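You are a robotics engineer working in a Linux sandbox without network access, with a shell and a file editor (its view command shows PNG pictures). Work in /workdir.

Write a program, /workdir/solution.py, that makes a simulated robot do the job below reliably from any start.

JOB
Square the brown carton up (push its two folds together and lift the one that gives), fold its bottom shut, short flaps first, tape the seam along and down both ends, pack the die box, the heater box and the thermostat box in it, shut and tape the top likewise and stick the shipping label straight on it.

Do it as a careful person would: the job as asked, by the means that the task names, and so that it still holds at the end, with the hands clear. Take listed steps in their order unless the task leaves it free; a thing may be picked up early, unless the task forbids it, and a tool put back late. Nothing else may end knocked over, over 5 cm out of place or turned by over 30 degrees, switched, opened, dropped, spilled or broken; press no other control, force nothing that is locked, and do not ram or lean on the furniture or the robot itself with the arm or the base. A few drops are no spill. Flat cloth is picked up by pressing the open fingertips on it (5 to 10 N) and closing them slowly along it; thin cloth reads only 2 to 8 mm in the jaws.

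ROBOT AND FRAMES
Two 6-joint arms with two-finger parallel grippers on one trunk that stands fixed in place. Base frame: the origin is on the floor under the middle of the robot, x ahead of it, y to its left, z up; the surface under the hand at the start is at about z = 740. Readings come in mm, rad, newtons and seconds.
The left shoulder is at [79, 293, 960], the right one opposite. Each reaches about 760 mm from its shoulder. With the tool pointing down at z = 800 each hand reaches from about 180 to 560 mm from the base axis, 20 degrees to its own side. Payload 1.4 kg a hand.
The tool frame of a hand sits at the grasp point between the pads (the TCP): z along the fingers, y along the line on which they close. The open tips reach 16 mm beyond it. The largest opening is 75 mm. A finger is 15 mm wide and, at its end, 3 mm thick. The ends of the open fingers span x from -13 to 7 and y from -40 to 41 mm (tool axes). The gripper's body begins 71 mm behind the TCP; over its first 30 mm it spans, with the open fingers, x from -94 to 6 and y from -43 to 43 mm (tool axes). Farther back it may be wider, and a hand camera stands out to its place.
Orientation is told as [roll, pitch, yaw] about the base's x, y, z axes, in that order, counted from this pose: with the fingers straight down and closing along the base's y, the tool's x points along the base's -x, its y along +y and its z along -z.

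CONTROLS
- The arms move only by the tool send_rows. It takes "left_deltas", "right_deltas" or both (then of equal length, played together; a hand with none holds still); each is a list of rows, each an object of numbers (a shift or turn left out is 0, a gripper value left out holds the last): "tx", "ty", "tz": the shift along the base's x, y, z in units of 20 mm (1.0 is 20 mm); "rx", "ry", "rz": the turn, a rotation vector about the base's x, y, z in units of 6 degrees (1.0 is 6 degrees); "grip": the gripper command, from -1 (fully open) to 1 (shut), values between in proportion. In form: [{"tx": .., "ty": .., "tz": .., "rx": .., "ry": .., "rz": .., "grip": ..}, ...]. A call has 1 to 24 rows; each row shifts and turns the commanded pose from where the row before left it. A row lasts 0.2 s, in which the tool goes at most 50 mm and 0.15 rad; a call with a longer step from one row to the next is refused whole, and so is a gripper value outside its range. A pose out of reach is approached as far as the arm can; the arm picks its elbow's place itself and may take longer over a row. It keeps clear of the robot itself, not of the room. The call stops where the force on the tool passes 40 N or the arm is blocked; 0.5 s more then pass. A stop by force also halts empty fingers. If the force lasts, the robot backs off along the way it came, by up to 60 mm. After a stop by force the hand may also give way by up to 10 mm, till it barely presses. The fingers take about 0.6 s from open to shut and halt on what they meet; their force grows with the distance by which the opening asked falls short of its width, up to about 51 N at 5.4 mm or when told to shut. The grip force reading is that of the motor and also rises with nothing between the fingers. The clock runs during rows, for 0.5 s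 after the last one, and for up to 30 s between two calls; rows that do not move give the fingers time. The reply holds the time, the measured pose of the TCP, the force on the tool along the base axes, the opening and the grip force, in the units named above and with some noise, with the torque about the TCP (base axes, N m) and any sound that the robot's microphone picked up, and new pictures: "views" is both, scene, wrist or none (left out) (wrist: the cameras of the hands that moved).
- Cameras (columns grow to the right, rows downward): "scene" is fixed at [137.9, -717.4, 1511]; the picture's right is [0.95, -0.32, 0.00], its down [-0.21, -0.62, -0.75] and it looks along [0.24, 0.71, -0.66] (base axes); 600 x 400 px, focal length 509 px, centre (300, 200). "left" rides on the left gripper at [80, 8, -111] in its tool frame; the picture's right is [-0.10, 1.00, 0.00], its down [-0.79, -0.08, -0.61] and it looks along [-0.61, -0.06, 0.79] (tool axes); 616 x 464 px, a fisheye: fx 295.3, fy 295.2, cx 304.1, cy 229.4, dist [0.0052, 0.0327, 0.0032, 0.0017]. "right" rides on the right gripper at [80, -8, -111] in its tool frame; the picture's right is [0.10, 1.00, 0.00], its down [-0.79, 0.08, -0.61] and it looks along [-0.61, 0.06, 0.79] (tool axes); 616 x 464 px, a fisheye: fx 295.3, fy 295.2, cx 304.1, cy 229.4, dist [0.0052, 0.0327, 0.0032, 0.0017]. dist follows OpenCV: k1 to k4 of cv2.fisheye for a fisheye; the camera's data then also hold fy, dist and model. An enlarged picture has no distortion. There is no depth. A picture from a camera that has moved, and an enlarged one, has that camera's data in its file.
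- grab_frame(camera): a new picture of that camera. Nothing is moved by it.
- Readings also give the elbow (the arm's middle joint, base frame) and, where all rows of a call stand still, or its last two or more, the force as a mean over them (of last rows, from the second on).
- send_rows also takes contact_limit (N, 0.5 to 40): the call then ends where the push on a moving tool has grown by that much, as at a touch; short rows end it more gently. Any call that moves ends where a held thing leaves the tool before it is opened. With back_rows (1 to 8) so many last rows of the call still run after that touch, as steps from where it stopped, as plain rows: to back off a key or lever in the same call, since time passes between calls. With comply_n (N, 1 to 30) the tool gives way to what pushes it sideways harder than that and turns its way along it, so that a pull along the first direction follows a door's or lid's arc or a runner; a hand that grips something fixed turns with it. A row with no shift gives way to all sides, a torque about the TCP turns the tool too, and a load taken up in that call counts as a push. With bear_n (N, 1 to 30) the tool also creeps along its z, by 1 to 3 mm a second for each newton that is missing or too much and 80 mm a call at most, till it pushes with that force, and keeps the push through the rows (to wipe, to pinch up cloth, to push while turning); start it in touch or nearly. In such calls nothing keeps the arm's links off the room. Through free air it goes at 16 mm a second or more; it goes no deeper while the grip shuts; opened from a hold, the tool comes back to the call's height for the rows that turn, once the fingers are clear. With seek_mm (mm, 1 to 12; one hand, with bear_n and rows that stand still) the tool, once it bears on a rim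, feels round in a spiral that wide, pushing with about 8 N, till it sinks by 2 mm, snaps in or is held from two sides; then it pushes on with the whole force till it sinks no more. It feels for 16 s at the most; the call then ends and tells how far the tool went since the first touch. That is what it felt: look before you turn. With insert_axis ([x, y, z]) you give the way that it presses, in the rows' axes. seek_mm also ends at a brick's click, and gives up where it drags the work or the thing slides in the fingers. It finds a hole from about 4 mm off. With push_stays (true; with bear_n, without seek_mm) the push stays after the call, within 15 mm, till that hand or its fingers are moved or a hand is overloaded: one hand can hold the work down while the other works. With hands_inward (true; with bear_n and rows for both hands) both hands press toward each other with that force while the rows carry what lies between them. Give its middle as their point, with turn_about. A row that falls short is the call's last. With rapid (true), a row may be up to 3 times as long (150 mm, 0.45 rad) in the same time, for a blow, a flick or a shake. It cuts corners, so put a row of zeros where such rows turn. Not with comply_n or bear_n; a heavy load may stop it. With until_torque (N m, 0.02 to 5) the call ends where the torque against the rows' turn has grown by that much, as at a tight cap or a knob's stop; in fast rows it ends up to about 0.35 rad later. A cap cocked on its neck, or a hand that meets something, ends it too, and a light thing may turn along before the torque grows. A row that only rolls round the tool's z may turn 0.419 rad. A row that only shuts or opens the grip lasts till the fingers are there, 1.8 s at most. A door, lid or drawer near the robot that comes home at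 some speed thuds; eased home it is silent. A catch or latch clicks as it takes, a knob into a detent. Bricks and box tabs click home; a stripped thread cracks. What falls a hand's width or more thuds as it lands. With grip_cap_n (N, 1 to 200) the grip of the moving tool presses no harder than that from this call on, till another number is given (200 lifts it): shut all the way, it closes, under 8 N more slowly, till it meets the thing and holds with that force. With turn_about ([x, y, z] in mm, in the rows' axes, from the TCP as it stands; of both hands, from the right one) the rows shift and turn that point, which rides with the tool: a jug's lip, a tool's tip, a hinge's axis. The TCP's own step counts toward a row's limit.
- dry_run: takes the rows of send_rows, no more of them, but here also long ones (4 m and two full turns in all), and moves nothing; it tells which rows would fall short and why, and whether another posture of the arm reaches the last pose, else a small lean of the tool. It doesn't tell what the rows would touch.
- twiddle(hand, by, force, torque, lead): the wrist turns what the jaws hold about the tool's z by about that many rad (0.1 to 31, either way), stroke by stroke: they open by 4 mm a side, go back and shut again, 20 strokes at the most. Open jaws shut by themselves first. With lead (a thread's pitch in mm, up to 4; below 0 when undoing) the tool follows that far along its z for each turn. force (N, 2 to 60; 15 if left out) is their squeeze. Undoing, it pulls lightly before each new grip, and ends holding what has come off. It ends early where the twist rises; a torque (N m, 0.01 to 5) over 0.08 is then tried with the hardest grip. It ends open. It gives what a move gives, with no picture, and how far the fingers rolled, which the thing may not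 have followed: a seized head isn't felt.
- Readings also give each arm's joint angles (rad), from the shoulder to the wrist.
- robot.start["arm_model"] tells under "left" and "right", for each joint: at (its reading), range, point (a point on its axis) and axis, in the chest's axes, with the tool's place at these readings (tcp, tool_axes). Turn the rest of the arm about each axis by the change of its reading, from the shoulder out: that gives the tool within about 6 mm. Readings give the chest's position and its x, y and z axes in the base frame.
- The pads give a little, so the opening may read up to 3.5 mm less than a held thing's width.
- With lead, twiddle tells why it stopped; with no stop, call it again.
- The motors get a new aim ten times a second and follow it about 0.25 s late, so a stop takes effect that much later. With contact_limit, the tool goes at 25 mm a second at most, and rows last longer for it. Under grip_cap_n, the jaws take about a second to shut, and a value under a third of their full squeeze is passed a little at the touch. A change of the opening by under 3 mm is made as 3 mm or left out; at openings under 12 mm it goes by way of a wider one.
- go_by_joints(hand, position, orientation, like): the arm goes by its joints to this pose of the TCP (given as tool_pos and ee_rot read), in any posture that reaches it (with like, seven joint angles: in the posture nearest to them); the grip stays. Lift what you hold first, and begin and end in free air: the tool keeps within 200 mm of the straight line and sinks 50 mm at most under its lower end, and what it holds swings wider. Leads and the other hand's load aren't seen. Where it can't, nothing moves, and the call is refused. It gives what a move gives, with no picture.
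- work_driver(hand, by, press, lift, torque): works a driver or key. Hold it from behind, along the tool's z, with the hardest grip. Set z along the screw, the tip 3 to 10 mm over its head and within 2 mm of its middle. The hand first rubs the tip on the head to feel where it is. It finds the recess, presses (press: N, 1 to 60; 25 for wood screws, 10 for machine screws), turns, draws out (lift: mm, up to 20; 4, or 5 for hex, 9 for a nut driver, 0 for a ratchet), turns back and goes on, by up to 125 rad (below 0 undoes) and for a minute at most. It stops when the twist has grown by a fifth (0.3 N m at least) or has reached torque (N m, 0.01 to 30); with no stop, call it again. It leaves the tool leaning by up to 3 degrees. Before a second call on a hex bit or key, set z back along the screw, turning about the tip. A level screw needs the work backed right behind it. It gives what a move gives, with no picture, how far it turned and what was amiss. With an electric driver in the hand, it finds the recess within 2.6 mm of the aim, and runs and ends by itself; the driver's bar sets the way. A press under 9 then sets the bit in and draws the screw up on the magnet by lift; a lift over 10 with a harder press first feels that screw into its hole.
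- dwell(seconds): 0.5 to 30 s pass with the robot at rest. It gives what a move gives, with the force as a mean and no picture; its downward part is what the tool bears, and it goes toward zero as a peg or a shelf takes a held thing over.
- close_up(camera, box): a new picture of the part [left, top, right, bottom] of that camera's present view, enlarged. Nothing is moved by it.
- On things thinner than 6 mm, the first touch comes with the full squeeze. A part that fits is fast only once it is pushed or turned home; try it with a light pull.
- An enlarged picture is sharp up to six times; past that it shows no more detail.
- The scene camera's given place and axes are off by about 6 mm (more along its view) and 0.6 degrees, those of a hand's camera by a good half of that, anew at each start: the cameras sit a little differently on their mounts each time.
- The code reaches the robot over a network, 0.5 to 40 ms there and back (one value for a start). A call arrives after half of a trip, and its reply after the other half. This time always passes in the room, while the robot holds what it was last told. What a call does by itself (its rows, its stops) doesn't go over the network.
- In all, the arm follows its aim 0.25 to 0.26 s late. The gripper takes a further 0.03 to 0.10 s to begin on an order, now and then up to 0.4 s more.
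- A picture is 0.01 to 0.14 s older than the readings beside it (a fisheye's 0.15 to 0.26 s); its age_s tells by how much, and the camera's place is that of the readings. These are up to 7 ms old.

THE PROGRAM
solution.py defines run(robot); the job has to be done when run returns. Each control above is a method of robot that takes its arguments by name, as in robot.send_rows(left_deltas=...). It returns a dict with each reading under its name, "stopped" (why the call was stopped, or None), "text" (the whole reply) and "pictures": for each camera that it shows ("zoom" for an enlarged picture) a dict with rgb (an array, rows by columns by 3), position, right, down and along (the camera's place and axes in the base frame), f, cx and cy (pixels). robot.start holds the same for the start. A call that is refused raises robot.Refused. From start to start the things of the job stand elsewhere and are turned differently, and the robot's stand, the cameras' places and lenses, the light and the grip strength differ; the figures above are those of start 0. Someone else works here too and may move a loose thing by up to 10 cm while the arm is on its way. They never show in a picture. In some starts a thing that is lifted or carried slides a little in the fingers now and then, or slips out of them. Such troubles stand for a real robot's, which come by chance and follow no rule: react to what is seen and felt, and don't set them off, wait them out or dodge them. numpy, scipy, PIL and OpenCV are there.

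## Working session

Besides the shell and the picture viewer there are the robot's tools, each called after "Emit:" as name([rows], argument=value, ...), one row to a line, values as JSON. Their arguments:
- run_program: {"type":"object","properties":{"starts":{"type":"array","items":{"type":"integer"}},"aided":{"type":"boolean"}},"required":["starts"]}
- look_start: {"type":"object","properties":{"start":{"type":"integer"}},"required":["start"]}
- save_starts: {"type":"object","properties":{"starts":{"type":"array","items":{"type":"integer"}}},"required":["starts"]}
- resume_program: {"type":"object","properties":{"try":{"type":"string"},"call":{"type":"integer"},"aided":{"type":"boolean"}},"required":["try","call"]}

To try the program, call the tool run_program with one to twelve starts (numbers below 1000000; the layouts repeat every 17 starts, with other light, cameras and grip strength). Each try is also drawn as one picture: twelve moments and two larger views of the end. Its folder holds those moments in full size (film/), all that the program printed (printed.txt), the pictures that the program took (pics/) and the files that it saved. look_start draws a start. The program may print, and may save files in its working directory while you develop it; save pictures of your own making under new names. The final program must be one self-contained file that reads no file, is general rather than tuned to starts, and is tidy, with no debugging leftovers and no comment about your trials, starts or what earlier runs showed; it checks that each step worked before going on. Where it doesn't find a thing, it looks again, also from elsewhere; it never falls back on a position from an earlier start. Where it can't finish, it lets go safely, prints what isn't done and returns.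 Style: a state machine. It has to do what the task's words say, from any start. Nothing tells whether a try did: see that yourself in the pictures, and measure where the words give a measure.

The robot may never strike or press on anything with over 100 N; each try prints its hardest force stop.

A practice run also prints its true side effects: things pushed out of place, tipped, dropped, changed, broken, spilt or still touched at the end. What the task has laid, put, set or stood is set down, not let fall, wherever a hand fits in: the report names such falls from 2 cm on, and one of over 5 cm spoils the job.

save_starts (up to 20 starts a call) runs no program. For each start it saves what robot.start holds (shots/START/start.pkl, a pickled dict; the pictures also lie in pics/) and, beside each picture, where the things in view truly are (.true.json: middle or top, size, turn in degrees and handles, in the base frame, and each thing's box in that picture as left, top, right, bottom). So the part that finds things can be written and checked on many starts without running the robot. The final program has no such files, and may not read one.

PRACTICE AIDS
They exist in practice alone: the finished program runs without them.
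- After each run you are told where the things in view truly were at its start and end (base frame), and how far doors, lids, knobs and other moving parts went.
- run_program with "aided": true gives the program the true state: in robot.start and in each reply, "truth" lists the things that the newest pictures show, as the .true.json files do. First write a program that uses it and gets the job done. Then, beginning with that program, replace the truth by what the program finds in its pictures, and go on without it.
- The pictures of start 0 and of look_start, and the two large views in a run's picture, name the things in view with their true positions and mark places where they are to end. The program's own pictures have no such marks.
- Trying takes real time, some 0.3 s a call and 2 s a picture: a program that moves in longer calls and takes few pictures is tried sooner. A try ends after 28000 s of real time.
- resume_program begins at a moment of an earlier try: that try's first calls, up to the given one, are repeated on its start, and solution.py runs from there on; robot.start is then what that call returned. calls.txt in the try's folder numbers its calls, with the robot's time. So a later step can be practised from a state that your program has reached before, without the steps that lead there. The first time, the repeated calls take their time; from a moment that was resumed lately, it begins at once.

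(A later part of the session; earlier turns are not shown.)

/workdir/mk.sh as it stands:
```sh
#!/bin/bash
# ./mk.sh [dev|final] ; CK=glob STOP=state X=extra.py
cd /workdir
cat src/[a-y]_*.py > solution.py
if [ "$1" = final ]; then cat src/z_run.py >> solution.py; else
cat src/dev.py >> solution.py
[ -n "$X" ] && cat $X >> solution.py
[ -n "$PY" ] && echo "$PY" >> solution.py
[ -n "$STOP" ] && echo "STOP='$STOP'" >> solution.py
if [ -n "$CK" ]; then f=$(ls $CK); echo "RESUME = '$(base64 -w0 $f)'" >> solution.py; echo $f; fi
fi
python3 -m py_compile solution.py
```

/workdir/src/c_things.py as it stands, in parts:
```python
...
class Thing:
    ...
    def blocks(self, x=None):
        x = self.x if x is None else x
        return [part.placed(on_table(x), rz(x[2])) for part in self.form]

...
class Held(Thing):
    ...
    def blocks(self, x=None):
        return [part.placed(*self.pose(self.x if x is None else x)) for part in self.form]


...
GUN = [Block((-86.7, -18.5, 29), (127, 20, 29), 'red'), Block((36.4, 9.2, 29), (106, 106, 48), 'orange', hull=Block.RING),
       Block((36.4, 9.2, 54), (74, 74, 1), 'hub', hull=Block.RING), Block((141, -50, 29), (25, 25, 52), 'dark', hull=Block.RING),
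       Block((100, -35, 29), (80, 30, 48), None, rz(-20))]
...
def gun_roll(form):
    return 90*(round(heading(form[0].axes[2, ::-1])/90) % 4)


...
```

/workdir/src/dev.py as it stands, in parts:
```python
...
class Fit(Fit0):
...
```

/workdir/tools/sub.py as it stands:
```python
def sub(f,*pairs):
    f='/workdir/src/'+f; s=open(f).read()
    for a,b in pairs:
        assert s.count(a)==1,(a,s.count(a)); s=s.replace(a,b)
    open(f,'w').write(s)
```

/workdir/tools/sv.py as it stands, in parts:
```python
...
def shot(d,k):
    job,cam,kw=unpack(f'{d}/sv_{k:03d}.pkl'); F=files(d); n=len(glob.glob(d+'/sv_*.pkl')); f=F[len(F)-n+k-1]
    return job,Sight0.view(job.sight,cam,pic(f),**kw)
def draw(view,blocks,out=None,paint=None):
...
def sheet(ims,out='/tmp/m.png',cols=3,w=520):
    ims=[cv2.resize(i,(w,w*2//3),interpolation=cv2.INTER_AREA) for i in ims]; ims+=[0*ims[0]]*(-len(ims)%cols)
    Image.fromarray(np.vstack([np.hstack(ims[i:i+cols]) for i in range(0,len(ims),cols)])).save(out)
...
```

```bash
cd /workdir && cut -c1-190 runs/107_start21/log.txt | grep -v "settle\|back_off" | head -60; cat src/f_sight.py | sed -n '/def view/,$p'
```

```text
=== ready_gun call 366 t606
[367] pic#1 scene C[440,-48,861]y121t90 fb=90 kb=90 lb=90 lw=89 rb=90
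   LOCATE tape gun x=[ 569. -314.  163.] err=[ 2.4 -6.  -3.2]
[368] t619 grasp:1500<take:1521<move_gun:1786<bring_gun | r [ 611 -328 875] e[-2.9 -0.4 -0.7] r1 F[1 0 1] g0
[369] t620 grasp:1500<take:1521<move_gun:1786<bring_gun | r [ 615 -327 876] e[1.9 0.3 0.9] r1 F[1 1 1] g62
[370] pic#2 right C[440,-48,861]y121t90 fb=90 kb=90 lb=90 lw=89 rb=90
   RECHECK tape gun x=[ 571. -310.  166.] err=[ 4.3 -2.4 -0.2] m0.84 s0.26 n75
[372] t623 grasp:1502<take:1521<move_gun:1786<bring_gun | r [ 629 -324 855] e[-2.3 1.6 -2 ] r0 F[-0 1 2] g62
[373] t624 grasp:1502<take:1521<move_gun:1786<bring_gun | r [ 632 -326 861] e[ 0.9 -0.2 3.8] r0 F[-5 -1 0] g62
[374] t625 grasp:1502<take:1521<move_gun:1786<bring_gun | r [ 631 -327 860] e[-0.1 -1 3.4] r0 F[0 0 1] g62
[374] t625 grasp:1502<take:1521<move_gun:1786<bring_gun | r [ 631 -327 860] e[-0.1 -1 3.4] r0 F[0 0 1] g62
[375] t626 grasp:1503<take:1521<move_gun:1786<bring_gun | r [ 648 -330 834] e[-1.7 0.5 -0.3] r0 F[-5 1 -0] g62
[376] t629 grasp:1508<take:1521<move_gun:1786<bring_gun | r [ 659 -332 823] e[-0.5 0.5 0.9] r0 F[-7 1 1] g34
[377] t630 take:1522<move_gun:1786<bring_gun:1804<ready | r [ 646 -330 842] e[ -3.2 0 -18.1] r2 F[-1 0 -6] g34
[378] t634 put:1564<move_gun:1793<bring_gun:1804<ready_ | r [ 579 -473 803] e[4.2 1.2 6.9] r3 F[ 2 1 -4] g34
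[380] t636 put:1565<move_gun:1793<bring_gun:1804<ready_ | r [ 575 -462 800] e[2.8 0.3 1.6] r1 F[-3 0 -3] g34
[381] t637 put:1565<move_gun:1793<bring_gun:1804<ready_ | r [ 573 -462 797] e[ 0.1 -0.1 -1.7] r0 F[-2 0 -3] g34
[381] t637 put:1565<move_gun:1793<bring_gun:1804<ready_ | r [ 573 -462 797] e[ 0.1 -0.1 -1.7] r0 F[-2 0 -3] g34
[382] t638 lower:1548<put:1566<move_gun:1793<bring_gun: | r [ 575 -462 786] e[ 2.2 0.2 -0.4] r1 F[-5 -0 -2] g34
[383] t639 lower:1548<put:1566<move_gun:1793<bring_gun: | r [ 576 -464 784] e[ 4 -1.8 7.3] r2 F[-6 0 -2] g34
[384] t640 lower:1548<put:1566<move_gun:1793<bring_gun: | r [ 578 -465 783] e[ 5.4 -2.6 6.3] r2 F[-4 -0 -1] g34
[385] t641 lower:1548<put:1566<move_gun:1793<bring_gun: | r [ 580 -465 783] e[ 7.1 -3.2 5.9] r3 F[-2 1 -2] g34
[386] t642 lower:1548<put:1566<move_gun:1793<bring_gun: | r [ 580 -466 782] e[ 7.5 -3.6 5.5] r3 F[-5 -1 -2] g34
[387] t643 let_go:1558<leave:1572<put:1567<move_gun:179 | r [ 582 -477 771] e[ 6.4 -3.4 5 ] r2 F[-2 -0 2] g62
[388] t644 leave:1573<put:1567<move_gun:1793<bring_gun: | r [ 550 -413 813] e[-10.2 -2.5 -10.8] r4 F[ 2 1 -1] g62
=== ready_gun call 388 t644
[389] pic#3 scene C[440,-48,861]y121t90 fb=90 kb=90 lb=90 lw=89 rb=90
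   LOCATE tape gun x=[ 489. -443.  154.] err=[ 0.1 -4.1 -1. ]
[390] t653 grasp:1500<take:1521<move_gun:1786<bring_gun | r [ 529 -444 808] e[-3.2 -0.4 -6.1] r1 F[ 4 -1 -0] g52
[391] pic#4 right C[440,-48,861]y121t90 fb=90 kb=90 lb=90 lw=89 rb=90
   RECHECK tape gun x=[ 489. -446.  170.] err=[ 0.1 -6.9 14.9] m0.74 s0.24 n76
TROUBLE the tape gun has moved ['ready_gun:1814', 'bring_gun:1804', 'move_gun:1786', 'take:1521', 'grasp:1501', 'recheck:2414', 'recheck:1243', 'expect:30']
=== ready_gun call 391 t653
[393] pic#5 scene C[440,-48,861]y121t90 fb=90 kb=90 lb=90 lw=89 rb=90
   LOCATE tape gun x=[ 489. -443.  154.] err=[ 0.1 -4.2 -0.9]
[394] t662 grasp:1500<take:1521<move_gun:1786<bring_gun | r [ 536 -444 821] e[ 3.8 -0.6 7.2] r1 F[-4 2 1] g52
[395] pic#6 right C[440,-48,861]y121t90 fb=90 kb=90 lb=90 lw=89 rb=90
   RECHECK tape gun x=[ 478. -433.  157.] err=[-10.6   5.8   2.5] m0.68 s0.25 n71
TROUBLE the tape gun has moved ['ready_gun:1814', 'bring_gun:1804', 'move_gun:1786', 'take:1521', 'grasp:1501', 'recheck:2414', 'recheck:1243', 'expect:30']
=== ready_gun call 395 t662
[397] pic#7 scene C[440,-48,861]y121t90 fb=90 kb=90 lb=90 lw=89 rb=90
   LOCATE tape gun x=[ 489. -443.  154.] err=[ 0.  -4.1 -0.9]
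[398] t673 grasp:1500<take:1521<move_gun:1786<bring_gun | r [ 537 -443 820] e[4.6 0.2 5.9] r2 F[-2 1 0] g52
[399] pic#8 right C[440,-48,861]y121t90 fb=90 kb=90 lb=90 lw=89 rb=90
   RECHECK tape gun x=[ 477. -432.  157.] err=[-11.9   6.9   2.1] m0.29 s0.44 n16
TROUBLE the tape gun has moved ['ready_gun:1814', 'bring_gun:1804', 'move_gun:1786', 'take:1521', 'grasp:1501', 'recheck:2414', 'recheck:1243', 'expect:30']
=== ready_gun call 399 t673
[401] pic#9 scene C[440,-48,861]y121t90 fb=90 kb=90 lb=90 lw=89 rb=90
   LOCATE tape gun x=[ 489. -443.  154.] err=[ 0.  -4.2 -0.9]
[402] t682 grasp:1500<take:1521<move_gun:1786<bring_gun | r [ 536 -441 819] e[4.4 2.1 5.1] r1 F[-4 1 1] g52
[403] pic#10 right C[440,-48,861]y121t90 fb=90 kb=90 lb=90 lw=89 rb=90
   RECHECK tape gun x=[ 476. -432.  157.] err=[-12.6   7.3   1.9] m0.29 s0.44 n16
TROUBLE the tape gun has moved ['ready_gun:1814', 'bring_gun:1804', 'move_gun:1786', 'take:1521', 'grasp:1501', 'recheck:2414', 'recheck:1243', 'expect:30']
=== ready_gun call 403 t682
    def view(self, camera, picture, check_mount=False, bare=None):
        view = View(picture, self.white[camera], len(self.bias))
        if camera == 'scene':
            view.gain[:, :6] = np.eye(6)
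        else:
            arm, q, k = self.rig.nominal[camera], self.rig.joints(camera), self.FIRST[camera]
            view.pivot, R = arm.pose(q)
            view.gain[:3, k + 9:k + 12] = R
            if check_mount:
                self.check_mount(view, R, self.rig.gap(camera))
            view.gain[:, k:k + 9] = np.block([[arm.levers(q, TCP).T, np.eye(3)], [arm.chain(q)[2].T, np.zeros((3, 3))]])
            view.doubt = V(1.3, 1.3, 1.3, 0.006, 0.006, 0.006)
        view.error = view.gain @ self.bias
        for h in HANDS:
            centres, radii = self.rig.arm[h].spheres(self.rig.joints(h))
            shown = np.ones(len(radii), bool)
            shown[Arm.HAND_BALLS:-Arm.LINKS] = h != bare
            shown[Arm.PALM:Arm.HAND_BALLS] = shown[-Arm.LINKS:] = h != camera
            view.hide(centres[shown], radii[shown] + 3)
        return view

    def check_mount(self, view, R, gap):
        """Learns how a hand's camera sits from where it shows the open fingers."""
        fingers = Thing([Block(view.pivot + R @ (side*gap/2*EY) - TABLE*EZ, (2, 2*side, 2), 'dark', R, FINGER) for side in (-1, 1)])
        fingers.doubt, view.doubt = np.zeros(3), V(0.5, 0.5, 0.5, 0, 0, 0)
        fit = Fit([view], [fingers], *self.prior, (10, 6, 3, 2, 1.5))
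        if fit.match > 0.55:
            self.bias, self.prior = self.bias + fit.bias - self.prior[0], (fit.bias, fit.spread)

    def take(self, camera, points=None, **how):
        """A new picture; of the scene camera, enlarged round these points. What the hands hold is left out, but for a bare one."""
        if camera == 'scene' and points is not None:
            uv, size = self.wide.project(points, self.bias[:6]), V(*self.wide.grey.shape[::-1])
            half = np.clip(((np.ptp(uv, axis=0) + 70)/size).max(), 0.25, 1)*size/2
            middle = np.clip((uv.min(0) + uv.max(0))/2, half, size - half)
            if half[0] < 0.42*size[0]:
                box = [round(v) for v in (*middle - half, *middle + half)]
                return self.view(camera, self.rig.call('close_up', camera=camera, box=box)['pictures']['zoom'], **how)
        return self.view(camera, self.rig.call('grab_frame', camera=camera)['pictures'][camera], **how)

    def search(self, view, name, low, high):
        """Seeks a thing between two corners of the table, and notes where and in which form it is."""
        thing, found = self.things[name], []
        before = thing.form, thing.x
        for thing.form, thing.x in thing.variants():
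            view.error = view.gain @ self.bias
            starts = likely_states(view, thing, low, high, self.space.blocks([name]))
            for state, score in [start for start in starts if start[1] > 0.25] + [(thing.x, 0.5)]*(name in self.space.things):
                fit = Fit([view], [thing], self.bias, self.spread, (14, 8, 5, 3, 3), [state])
                if fit.match > 0.72 and fit.sight > thing.enough:
                    found.append((fit.match + 0.4*score + 0.2*fit.sight, thing.form, fit.states[0]))
        view.error, (thing.form, thing.x) = view.gain @ self.bias, before
        if found:
            _, thing.form, state = max(found, key=lambda option: option[0])
            thing.adopt(state)
            self.space.things[name] = thing
        return bool(found)

    def calibrate(self, views, known, reach, trust):
        """Fits all the known things at once, and learns the errors from that."""
        things = list(self.space.things.values())
        fit = things and Fit(views, things, *known, reach, trust=trust, guess=self.bias)
        if not fit or fit.match < 0.7 or fit.matched < 25:
            return False
        self.bias, self.spread = fit.bias, fit.spread
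        for h, k in self.FIRST.items():
            self.rig.arm[h].offset, self.rig.arm[h].shift = fit.bias[k:k + 6], fit.bias[k + 6:k + 9]
        for thing, state in zip(things, fit.states):
            thing.adopt(state)
        return True

    def gather(self, view):
        """Learns from a view, and seeks in it what is still missing."""
        if view.doubt.any() and not self.calibrate([view], (self.bias, 2*self.spread), (35, 25, 15, 8, 5), 8):
            return
        self.views.append(view)
        for name, thing in self.things.items():
            fit = name in self.space.things and Fit([view], [thing], self.bias, self.spread, (6, 3))
            if not fit or fit.match < 0.6 and fit.sight > thing.enough:
                self.search(view, name, *self.REGION)
        self.calibrate(self.views, self.prior, (6, 3), 1)

    def survey(self):
        """Finds all the things, from the scene camera and from postures of the hands all over the table."""
        first, self.views = self.views, []
        self.gather(first[0])
        views = self.look_round(HANDS)
        self.gather(next(views))
        for view in first[1:]:
            self.gather(view)
        for look in (((400, 200, 890, 0, 10), (330, -170, 860, 30, 0)), ((380, -10, 860, 30, 10), (400, -450, 890, 0, 10)),
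                     ((440, -60, 870, 20, 35), (330, -400, 860, -20, 20)), ((300, 220, 900, -10, 0), (400, -230, 860, 25, 30))):
            self.space.travel(**{h: self.space.posture(h, V(x, y, z), rot(EX, -roll*self.rig.arm[h].side) @ rot(EY, -pitch) @ DOWN)
                                 for h, (x, y, z, roll, pitch) in zip(HANDS, look)})
            for h in HANDS:
                self.gather(self.take(h, check_mount=True))
        while set(self.things) - set(self.space.things) and (view := next(views, None)):
            self.gather(view)
        missing = [name for name in self.things if name not in self.space.things]
        if missing:
            raise Trouble(f"can't find the {' and the '.join(missing)}")
        if not self.calibrate(self.views, self.prior, (4, 3, 3), 1):
            raise Trouble("the pictures don't agree")
        self.turn_by_slots(self.things['carton'])
        self.find_leaflet()

    def find_leaflet(self):
        """The leaflet stands at the back and faces the robot; it is known by its drawings."""
        leaflet = Thing(LEAFLET, 90)
        leaflet.x[2] = -90
        leaflet.x, score = max((likely_states(view, leaflet, *self.REGION, self.space.blocks())[0] for view in self.views),
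                               key=lambda found: found[1])
        if score > 0.45:
            self.space.things['leaflet'] = leaflet

    def turn_by_slots(self, carton):
        """The flat carton's heading runs from its short upper panel to its long one; the slots lie between them."""
        def darkness(side):
            lines = np.array([[(side*(u - 30), side*v, 10) for v in (*range(-112, -60, 6), *range(64, 116, 6))] for u in range(-8, 9)])
            total = 0
            for view in self.views:
                uv = view.project(carton.place + lines @ carton.axes.T)
                shade = (np.log(sample(view.grey, uv) + 0.05)*sample(view.whole, uv).min(0)).sum(1)
                total += np.median(shade) - shade.min()
            return total
        carton.x[2] = wrap(carton.x[2] + 180*(darkness(-1) > darkness(1)))

    def peek(self, h, target, side):
        """Points a hand's camera at a place, from one side or the other."""
        arm = self.rig.arm[h]
        poses = [rz(heading(target - arm.base) + turn) @ rot(EX, roll) @ rot(EY, -pitch) @ DOWN
                 for pitch in (5, 20, 35, 50) for roll in (0, 20*side) for turn in (0, 35*side)]
        q, margin = (np.array(part) for part in zip(*(arm.solve(target - far*R[:, 2], R) for far in (170, 230) for R in poses)))
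        worth = np.minimum(np.minimum(margin, self.space.room({h: q})), 20) - 0.1*np.arange(len(q))
        if worth.max() > 0:
            self.space.travel(**{h: q[np.argmax(worth)]})
        return worth.max() > 0

    def look_round(self, free):
        """Views of the whole table: the scene camera's, then those of the free hands from here and there."""
        self.space.make_way(self.wide.eye, grid((250, 400, 550), range(-450, 301, 150), (TABLE,)), free)
        yield self.take('scene')
        for x, y in ((230, 130), (240, 300), (400, 150), (560, 250), (600, 20), (420, 380), (280, -480), (500, -560), (260, -200)):
            h = LEFT if y > -100 else RIGHT
            if h in free and self.peek(h, V(x, y, TABLE + 60), 1):
                yield self.take(h)

    def glances(self, points, free):
        """Ever more laborious views of these points; only the free hands are moved for them."""
        uv = self.wide.project(points, self.bias[:6])
        if ((uv > 0) & (uv < self.wide.grey.shape[::-1])).all(1).mean() > 0.6:
            if sum(self.space.hiding(h, self.rig.joints(h), self.wide.eye, points) for h in HANDS) < 0.3 or not free:
                yield self.take('scene', points)
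            if free:
                self.space.make_way(self.wide.eye, points, free)
                yield self.take('scene', points)
        middle = points.mean(0)
        for h in sorted(free, key=lambda h: norm(middle - self.rig.arm[h].base)):
            for side in (1, -1):
                if self.peek(h, middle, side):
                    yield self.take(h)

    def seek(self, name, free=HANDS):
        """Seeks a thing where it was last, then all over the table. Returns the view that shows it, or None."""
        thing = self.things[name]
        for views, region in ((self.glances(thing.corners(), free), (thing.x[:2] - 150, thing.x[:2] + 150)),
                              (self.look_round(free), self.REGION)):
            for view in views:
                if self.search(view, name, *region):
                    return view
        return None

    def locate(self, name):
        view = self.seek(name)
        expect(view, f"can't find the {name}")
        return view

    def check_hold(self, h, form, origin, axes, doubt, *cameras):
        """Where the thing in a hand truly is: its origin and axes, given as they should be; None if it doesn't show there."""
        thing = Held(form, origin, axes, *self.rig.pose(h), doubt)
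        fit = Fit([self.take(camera, thing.corners(), bare=h) for camera in cameras], [thing], self.bias, self.spread)
        return thing.pose(fit.states[0]) if fit.match > 0.5 and fit.matched > 12 else None

    def measure(self, view, thing):
        """The state of a thing that is about where it should be; None if it doesn't show there."""
        fit = Fit([view], [thing], self.bias, self.spread)
        return fit.states[0] if fit.match > 0.6 and fit.matched > 12 else None

    def shows(self, view, paint, points):
        """The share of those of these points in sight that have this paint."""
        uv = view.project(points)[None]
        seen = sample(view.whole, uv) > 0.9
        expect(seen.mean() > 0.5, 'the view is blocked')
        return float((sample(view.paint(paint), uv)[seen] > 0.4).mean())

    def recheck(self, name, *cameras, tolerance=14):
        """A last look before a thing is touched: is it still where it was?"""
        thing = self.things[name]
        views, fits = [self.take(camera, thing.corners()) for camera in cameras], []
        for thing.form in thing.forms or [thing.form]:
            fits.append((Fit(views, [thing], self.bias, self.spread, (18, 10, 6, 3, 3), trust=2), thing.form))
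        fit, thing.form = max(fits, key=lambda option: option[0].match)
        expect(fit.match > 0.55 or fit.sight < 0.1, f'the {name} is no longer where it was')
        if fit.matched > 25:
            before = thing.x
            thing.adopt(fit.states[0])
            expect(norm((thing.x - before)[:3]) < tolerance, f'the {name} has moved')
        return fit
```

View /workdir/runs/107_start21/film.png

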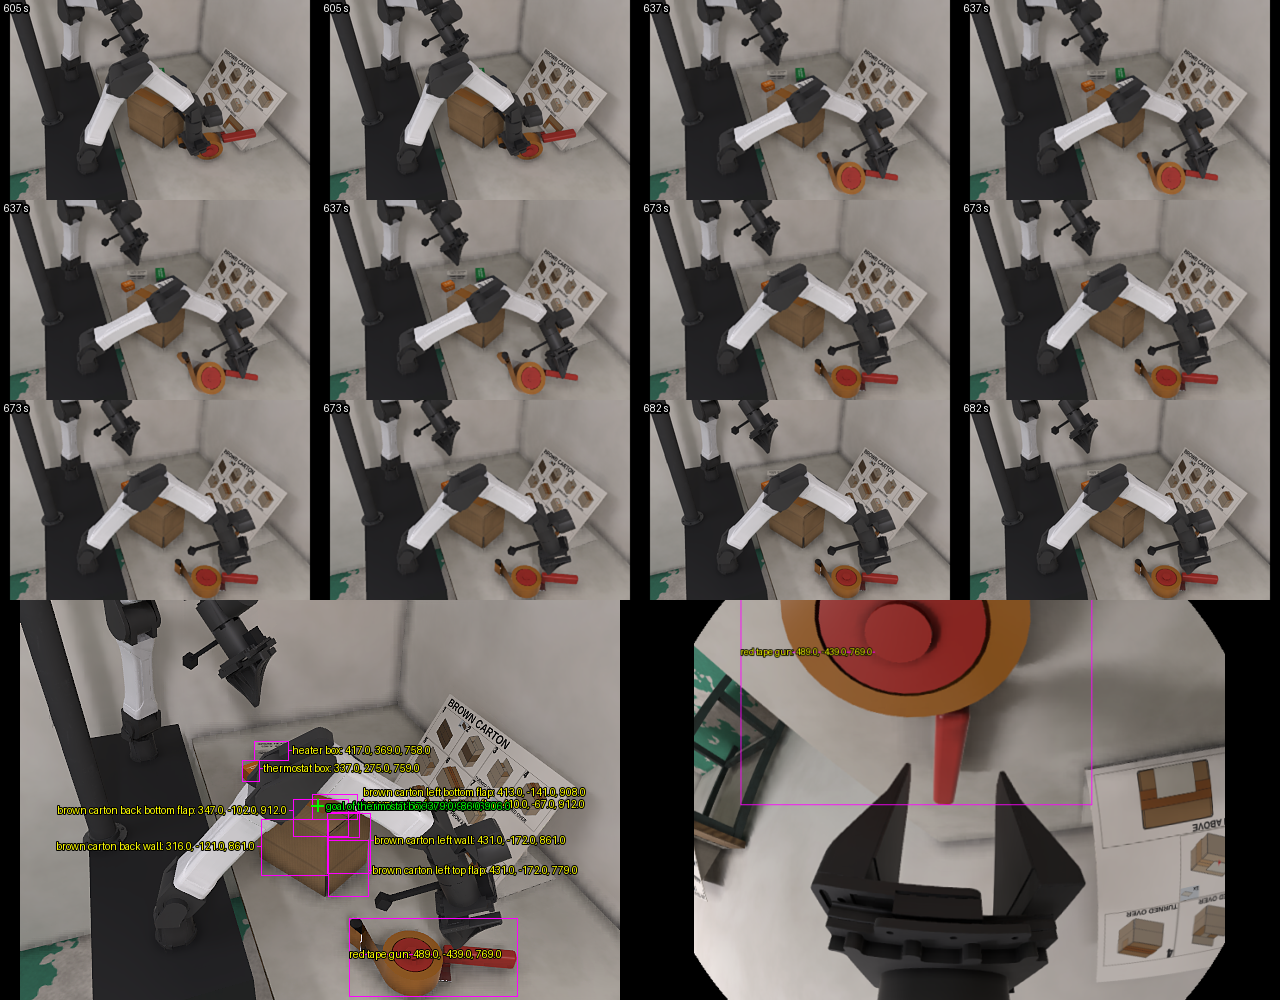

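```bash
cd /workdir && cat > /tmp/t.py <<'EOF'
exec(open('/workdir/tools/sv.py').read())
ims=[]
for k in (4,6,8):
    J,v=shot('runs/107_start21',k); g=J.gun; print(g.x,len(g.forms),gun_roll(g.form))
    ims.append(draw(v,g.blocks()))
    for f in (g.forms or [g.form]):
        g.form=f; F=Fit([v],[g],J.sight.bias,J.sight.spread,(18,10,6,3,3),trust=2); print('  ',gun_roll(f),F.states[0],round(F.match,2),round(F.sight,2),F.matched)
    g.form=GUN; F=Fit([v],[g],J.sight.bias,J.sight.spread,(18,10,6,3,3),trust=2); g.x=F.states[0]; ims.append(draw(v,g.blocks()))
sheet(ims[::2]+ims[1::2],w=450)
EOF
python /tmp/t.py | cut -c1-100 | head -30; sed -n '/^def gun_form/,/^def box_forms/p' src/c_things.py
```

```text
[ 489.1 -443.1  154. ] 18 0
   0 [ 490.3 -439.6  153.5] 0.99 0.56 174.000001
   90 [ 485.6 -438.3  152.8] 0.54 0.19 40.000001
   180 [ 489.1 -445.9  169.9] 0.99 0.28 87.000001
   270 [ 474.9 -429.5  157.1] 0.89 0.27 71.000001
   270 [ 475.  -429.5  157.2] 0.86 0.28 73.000001
   270 [ 475.5 -430.   156.8] 0.93 0.28 80.000001
   270 [ 474.2 -429.2  156.9] 0.89 0.27 80.000001
   270 [ 474.8 -430.2  155.9] 0.83 0.29 75.000001
   270 [ 474.6 -430.6  155.3] 0.82 0.29 76.000001
   270 [ 473.4 -429.9  155.5] 0.83 0.28 82.000001
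   270 [ 474.1 -430.5  155. ] 0.85 0.26 78.000001
   270 [ 473.9 -430.7  154.7] 0.8 0.27 75.000001
   270 [ 474.6 -431.5  154.1] 0.83 0.27 80.000001
   270 [ 473.8 -431.2  154. ] 0.78 0.26 74.000001
   270 [ 473.7 -431.4  153.6] 0.81 0.25 75.000001
   270 [ 472.8 -431.3  153.3] 0.75 0.25 73.000001
   270 [ 473.2 -432.   152.6] 0.76 0.25 75.000001
   270 [ 473.  -432.2  152.3] 0.74 0.24 76.000001
[ 489.1 -443.2  154.1] 18 0
   0 [ 493.8 -444.7  153.6] 1.0 0.52 162.000001
   90 [ 476.3 -431.6  157.1] 0.92 0.25 72.000001
   180 [ 492.6 -451.   170.4] 0.95 0.26 78.000001
   270 [ 478.1 -432.5  158.1] 0.98 0.24 74.000001
   270 [ 478.3 -432.9  157.8] 0.98 0.26 78.000001
   270 [ 478.4 -433.2  157.5] 1.02 0.25 81.000001
   270 [ 477.  -432.4  157.7] 0.94 0.26 78.000001
   270 [ 477.8 -433.2  156.8] 0.89 0.28 83.000001
   270 [ 477.5 -433.6  156.1] 0.85 0.28 80.000001
   270 [ 476.8 -433.3  156. ] 0.84 0.26 79.000001
def gun_form(roll, rock=0):
    """The gun where it rests on the table, rolled about its handle: on its plate (0), or after a fall on its roller (90), under
    its plate (180) or on its back (270). There it may also have rocked forward on its roll."""
    middle = GUN[0].centre*EZ
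    corners = np.vstack([part.corners() for part in GUN]) - middle
    R = max((rot(EY, -pitch) @ rot(EX, roll) for pitch in range(-8, 30) if roll % 180 or not pitch), key=lambda R: (corners @ R[2]).min())
    axle = (2*cosd(roll)**2 - (corners @ R[2]).min())*EZ + R @ (GUN[1].centre - middle)
    R = rot(EY, rock) @ R
    return [part.placed(axle - R @ GUN[1].centre, R) for part in FALLEN_GUN] if roll else GUN


def gun_roll(form):
    return 90*(round(heading(form[0].axes[2, ::-1])/90) % 4)


def fallen_forms(name):
    return box_forms(name) if name in BOXES else [gun_form(roll) for roll in (0, 90, 180)] + [gun_form(270, rock) for rock in range(0, 72, 5)]


def things_of_the_job():
    things = {'carton': Carton(), 'label feeder': Thing(FEEDER), 'tape gun': Thing(GUN)}
    return things | {name: Thing(box_forms(name)[0], 180, 0.65, weight=1.5) for name in reversed(BOXES)}
```

View /tmp/m.png

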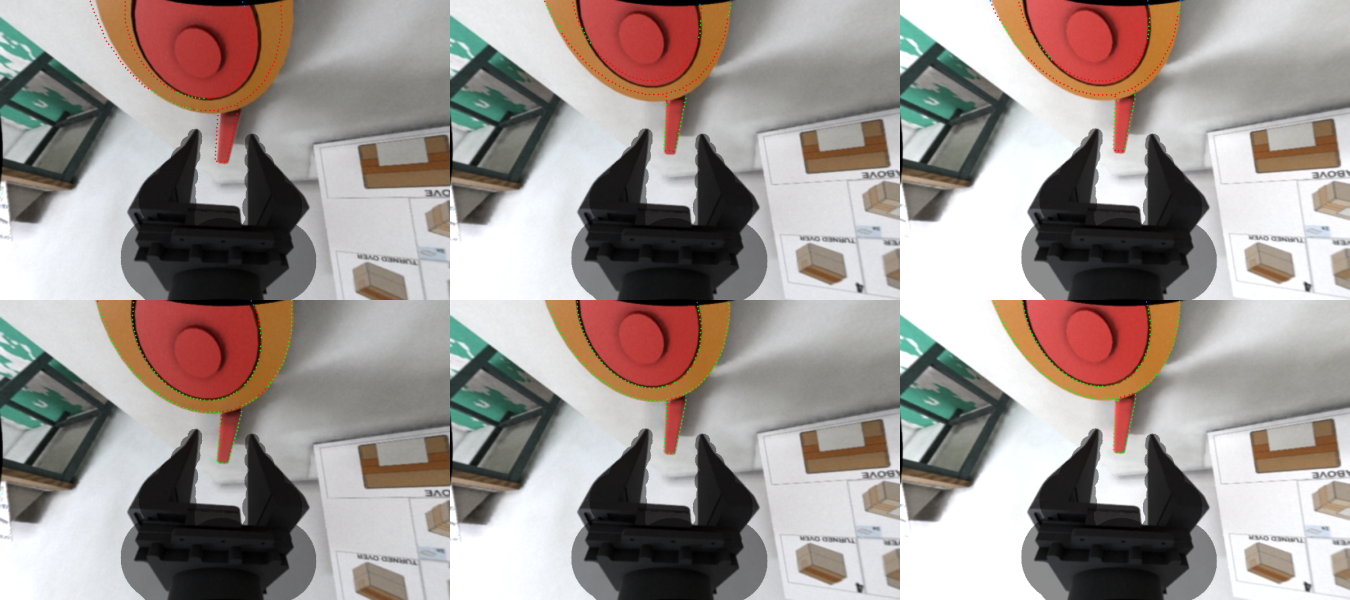

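```bash
cd /workdir && cat > /tmp/e.py <<'EOF'
exec(open('tools/sub.py').read())
sub('f_sight.py', ("max(fits, key=lambda option: option[0].match)", "max(fits, key=lambda option: option[0].match + 0.4*option[0].sight)"))
EOF
python /tmp/e.py; ls runs/107_start21/ck*; CK='runs/107_start21/ck_0388*' STOP=tip_over PY="MAXT=4" ./mk.sh; sed -n 492,568p src/h_job.py
```

```text
runs/107_start21/ck_0366_ready_gun.pkl
runs/107_start21/ck_0388_ready_gun.pkl
runs/107_start21/ck_0391_ready_gun.pkl
runs/107_start21/ck_0395_ready_gun.pkl
runs/107_start21/ck_0399_ready_gun.pkl
runs/107_start21/ck_0403_ready_gun.pkl
runs/107_start21/ck_0388_ready_gun.pkl
    def tape_end(self):
        """Tapes up the far end and along the seam till past its middle; the left hand holds the flaps down at first."""
        rig, carton = self.rig, self.carton
        yaw = -45 - 180*self.taped
        self.shift_carton(V(*self.bench, yaw))
        self.sight.locate('tape gun')
        expect(self.rate_grips(RIGHT, 'tape gun', [TAPING_GRIP], self.gun.x)[0] > 3 - 2*self.tries, "the tape gun doesn't lie ready")
        self.take(RIGHT, 'tape gun', TAPING_GRIP)
        self.gun_moved = True

        def roller(far, up, push=None, aside=0):
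            along, grip = -toward(carton.x[2] + 180*self.taped), self.held[RIGHT][1]
            ahead, back = -cosd(15)*EZ - sind(15)*along, sind(15)*EZ - cosd(15)*along
            return Goal(carton.top + far*along + up*EZ + aside*cross(along, EZ), np.column_stack([ahead, back, cross(ahead, back)]) @ grip.R,
                        push=None if push is None else push[0]*along - push[1]*EZ, point=grip.R.T @ (ROLLER - grip.at))

        def holder(up, push=None):
            along = -toward(carton.x[2] + 180*self.taped)
            return Goal(carton.top + 55*along + up*EZ, frame(-sind(35)*along - cosd(35)*EZ, y=cross(along, EZ)), 70,
                        None if push is None else -push[0]*along - push[1]*EZ)
        self.space.approach(left=holder(75), right=roller(-150, 55))
        self.sight.recheck('carton', LEFT, 'scene', tolerance=25)
        self.check_grip(RIGHT, TAPE, LEFT)
        along, point = -toward(carton.x[2] + 180*self.taped), roller(0, 0).point
        rig.move(left=holder(50), right=roller(-140, -65), settle=2, speed=100)
        for steps in ((30, 1), (18, 4)), ((9, 6), (2, 8)):
            rig.move(left=[holder(up, (0, force)) for up, force in steps], speed=50)
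            rig.steer(LEFT, [EZ])
        top = 2 - self.press(LEFT, -EZ, 13)
        expect(abs(top) < 14, "the long flaps don't go down")
        carton.forms, rig.heard = [carton.form, carton.form._replace(flaps=Form.SHUT)], ''
        rig.move(right=roller(-118, -65, (1, 0)), speed=40)
        wall = -118 + self.press(RIGHT, along, 5, point)
        expect(abs(wall + 116) < 16, "the roller doesn't meet the carton's end")
        for up in (-45, -22, -3):
            rig.move(left=holder(top, (3, 13)), right=roller(wall, up, (5, -1)), speed=30)
            rig.steer(RIGHT, [along], point, 0.3)
            expect(up < -22 or 'rip' in rig.heard, "the tape doesn't take")
        aside = -4
        rig.move(left=holder(top, (0, 13)), right=[roller(wall, 6, (3, -1)), roller(wall, 18, (0, 0)), roller(wall + 26, 20, None, aside)],
                 speed=40, settle=4)
        rig.move(right=[roller(wall + 27, up, (0.1*force, force), aside) for up, force in ((12, 1), (10, 9))], speed=30)
        for far in (-76, -62, -44, -22, 3, 30):
            rig.move(right=roller(far, 10, (1, 8), aside), speed=35)
            expect(norm(rig.lag(RIGHT, point)) < 32, "the roller doesn't run along the seam")
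            aside -= 0.7*(aside + rig.lag(RIGHT, point) @ cross(along, EZ))
            if far == -62:
                rig.move(left=[holder(12, (0, 0)), Goal(holder(25).at + 70*along), Goal(holder(60).at + 130*along)], speed=120)
        rig.move(right=[roller(30, 12, (0, 0), aside), roller(25, 40), roller(-40, 110)], speed=100)
        self.put(RIGHT, self.gun_place)
        return 'check_tape'

    def check_tape(self):
        carton = self.carton
        self.stand_aside(*HANDS)
        view, out = self.sight.locate('carton'), toward(carton.x[2] + 180*self.taped)
        seam = [carton.top + far*out + side*cross(EZ, out) for far in range(-5, 101, 5) for side in (-12, 12)]
        expect(self.sight.shows(view, 'orange', np.array(seam)) > 0.9, "the tape isn't on the seam", 'tape_end')
        self.taped += 1
        carton.form, carton.forms = carton.form._replace(flaps=Form.SHUT), []
        if self.taped < 2:
            return 'tape_end'
        self.done.add('tape the top' if carton.form.lower_shut else 'tape the bottom')
        return 'peel_label' if carton.form.lower_shut else 'tip_over'

    def tip_over(self):
        """Lays the carton on its side, with the taped bottom away from the robot."""
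        carton = self.carton
        self.sight.locate('carton')
        if not carton.form.lower_shut:
            self.turn_carton(-90)
            self.roll_carton(45, 116, self.bench, Form(True, True, Form.OPEN), Form(False, True, Form.OPEN))
            self.sight.locate('carton')
            expect(carton.form.lower_shut, "the carton doesn't lie down")
        carton.forms = []
        return 'stand_up'
```

Emit:
resume_program(try="107_start21", call=388, aided=true)

```text
start 21: the program ran to its end; ended at 800 s after 93 calls; force stops 0; side effects: none; picture: runs/108_start21/film.png
truly, at the start (base frame, mm): brown carton middle [420.0, -60.0, 742.0], turned -78.0 degrees; die box middle [342.0, 129.0, 760.0], turned -169.0 degrees; brown carton inside top [377.0, -69.0, 813.0], turned -78.0 degrees; heater box middle [417.0, 369.0, 758.0], turned -17.0 degrees; thermostat box middle [333.0, 237.0, 759.0], turned 17.0 degrees; shipping label middle [516.0, 141.0, 815.0], turned -75.0 degrees; brown carton left bottom flap middle [334.0, -47.0, 748.0], turned to 0.0 degrees (shut 90.0, open 0.0); brown carton front bottom flap middle [336.0, -78.0, 742.0], turned to 0.0 degrees (shut 90.0, open 0.0); brown carton left wall middle [414.0, -31.0, 748.0], turned to 2.0 degrees (shut 90.0, open 0.0); brown carton back bottom flap middle [364.0, -215.0, 751.0], turned to 0.0 degrees (shut 90.0, open 0.0); brown carton back wall middle [449.0, -197.0, 751.0], turned to 178.0 degrees (shut 90.0, open 0.0); brown carton left top flap middle [495.0, -14.0, 748.0], turned to 0.0 degrees (shut 90.0, open 0.0); brown carton right bottom flap middle [374.0, -243.0, 744.0], turned to -0.0 degrees (shut 90.0, open 0.0); brown carton front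 top flap middle [505.0, -43.0, 742.0], turned to 0.0 degrees (shut 90.0, open 0.0); brown carton back top flap middle [533.0, -180.0, 751.0], turned to 0.0 degrees (shut 90.0, open 0.0); brown carton right top flap middle [536.0, -210.0, 744.0], turned to -0.0 degrees (shut 90.0, open 0.0)
truly, at the end (base frame, mm): brown carton middle [451.0, -76.0, 861.0], turned 134.0 degrees; die box middle [540.0, 317.0, 760.0], turned -105.0 degrees; brown carton inside top [400.0, -126.0, 906.0], turned 134.0 degrees; heater box middle [417.0, 369.0, 758.0], turned -17.0 degrees; thermostat box middle [337.0, 275.0, 759.0], turned 16.0 degrees; shipping label middle [516.0, 141.0, 815.0], turned -75.0 degrees; brown carton right bottom flap middle [353.0, -78.0, 908.0], turned to 90.0 degrees (shut 90.0, open 0.0); brown carton right wall middle [328.0, -52.0, 861.0], turned to 89.0 degrees (shut 90.0, open 0.0); brown carton front bottom flap middle [426.0, -101.0, 912.0], turned to 90.3 degrees (shut 90.0, open 0.0); brown carton back bottom flap middle [372.0, -150.0, 912.0], turned to 90.0 degrees (shut 90.0, open 0.0); label feeder middle [541.0, 148.0, 777.0], turned -75.0 degrees; brown carton right top flap middle [328.0, -52.0, 779.0], turned to 0.0 degrees (shut 90.0, open 0.0)
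truly, parts that move: brown carton left bottom flap turns from 90 (shut) to 0 (open) degrees: 0 at the start, 0 to 90 on the way, 90 at the end; brown carton front bottom flap turns from 90 (shut) to 0 (open) degrees: 0 at the start, 0 to 90.3 on the way, 90.3 at the end; brown carton left wall turns from 90 (shut) to 0 (open) degrees: 2 at the start, 2 to 89 on the way, 89 at the end; brown carton back bottom flap turns from 90 (shut) to 0 (open) degrees: 0 at the start, 0 to 90 on the way, 90 at the end; brown carton back wall turns from 90 (shut) to 0 (open) degrees: 178 at the start, 91 to 178 on the way, 91 at the end; brown carton left top flap turns from 90 (shut) to 0 (open) degrees: 0 at the start, 0 to 0 on the way, -0 at the end; brown carton right bottom flap turns from 90 (shut) to 0 (open) degrees: -0 at the start, -0 to 90 on the way, 90 at the end; brown carton front top flap turns from 90 (shut) to 0 (open) degrees: 0 at the start, -0.9 to 0.8 on the way, 0.2 at the end
check tape: the tape isn't on the seam
Not done: pack the boxes, shut the top, tape the top, stick the label on straight, put the tape gun back
calls 481 t 800
```

```bash
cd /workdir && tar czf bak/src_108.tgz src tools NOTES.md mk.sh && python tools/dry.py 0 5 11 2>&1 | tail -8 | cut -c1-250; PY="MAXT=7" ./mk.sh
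```

```text
0: ready_un m33; ready_un m99; make_rom di(c0) m40; make_rom he(c3) m36; make_rom th(c0) m28; make_rom m99; squareup m10; squareup m99; stand_up m16; fold_sap m21; fold_sap m25; creaseps m30; fold_lap m20; fold_lap m30 a49; tape_end m28 a47; check_pe
5: ready_un m29; ready_un m99; make_rom di(c0) m29; make_rom th(c1) m53; make_rom m99; squareup m21; squareup m99; stand_up m21; fold_sap m21; fold_sap m25; creaseps m30; fold_lap m20; fold_lap m30 a49; tape_end m26 a47; check_pe m90; tape_end m20 a4
11: ready_un m33; ready_un m99; make_rom th(c0) m22; make_rom m99; squareup m23; squareup m99; stand_up m21; fold_sap m21; fold_sap m25; creaseps m30; fold_lap m20; fold_lap m30 a49; tape_end m26 a47; check_pe m90; tape_end m20 a47; check_pe m90; tip
```

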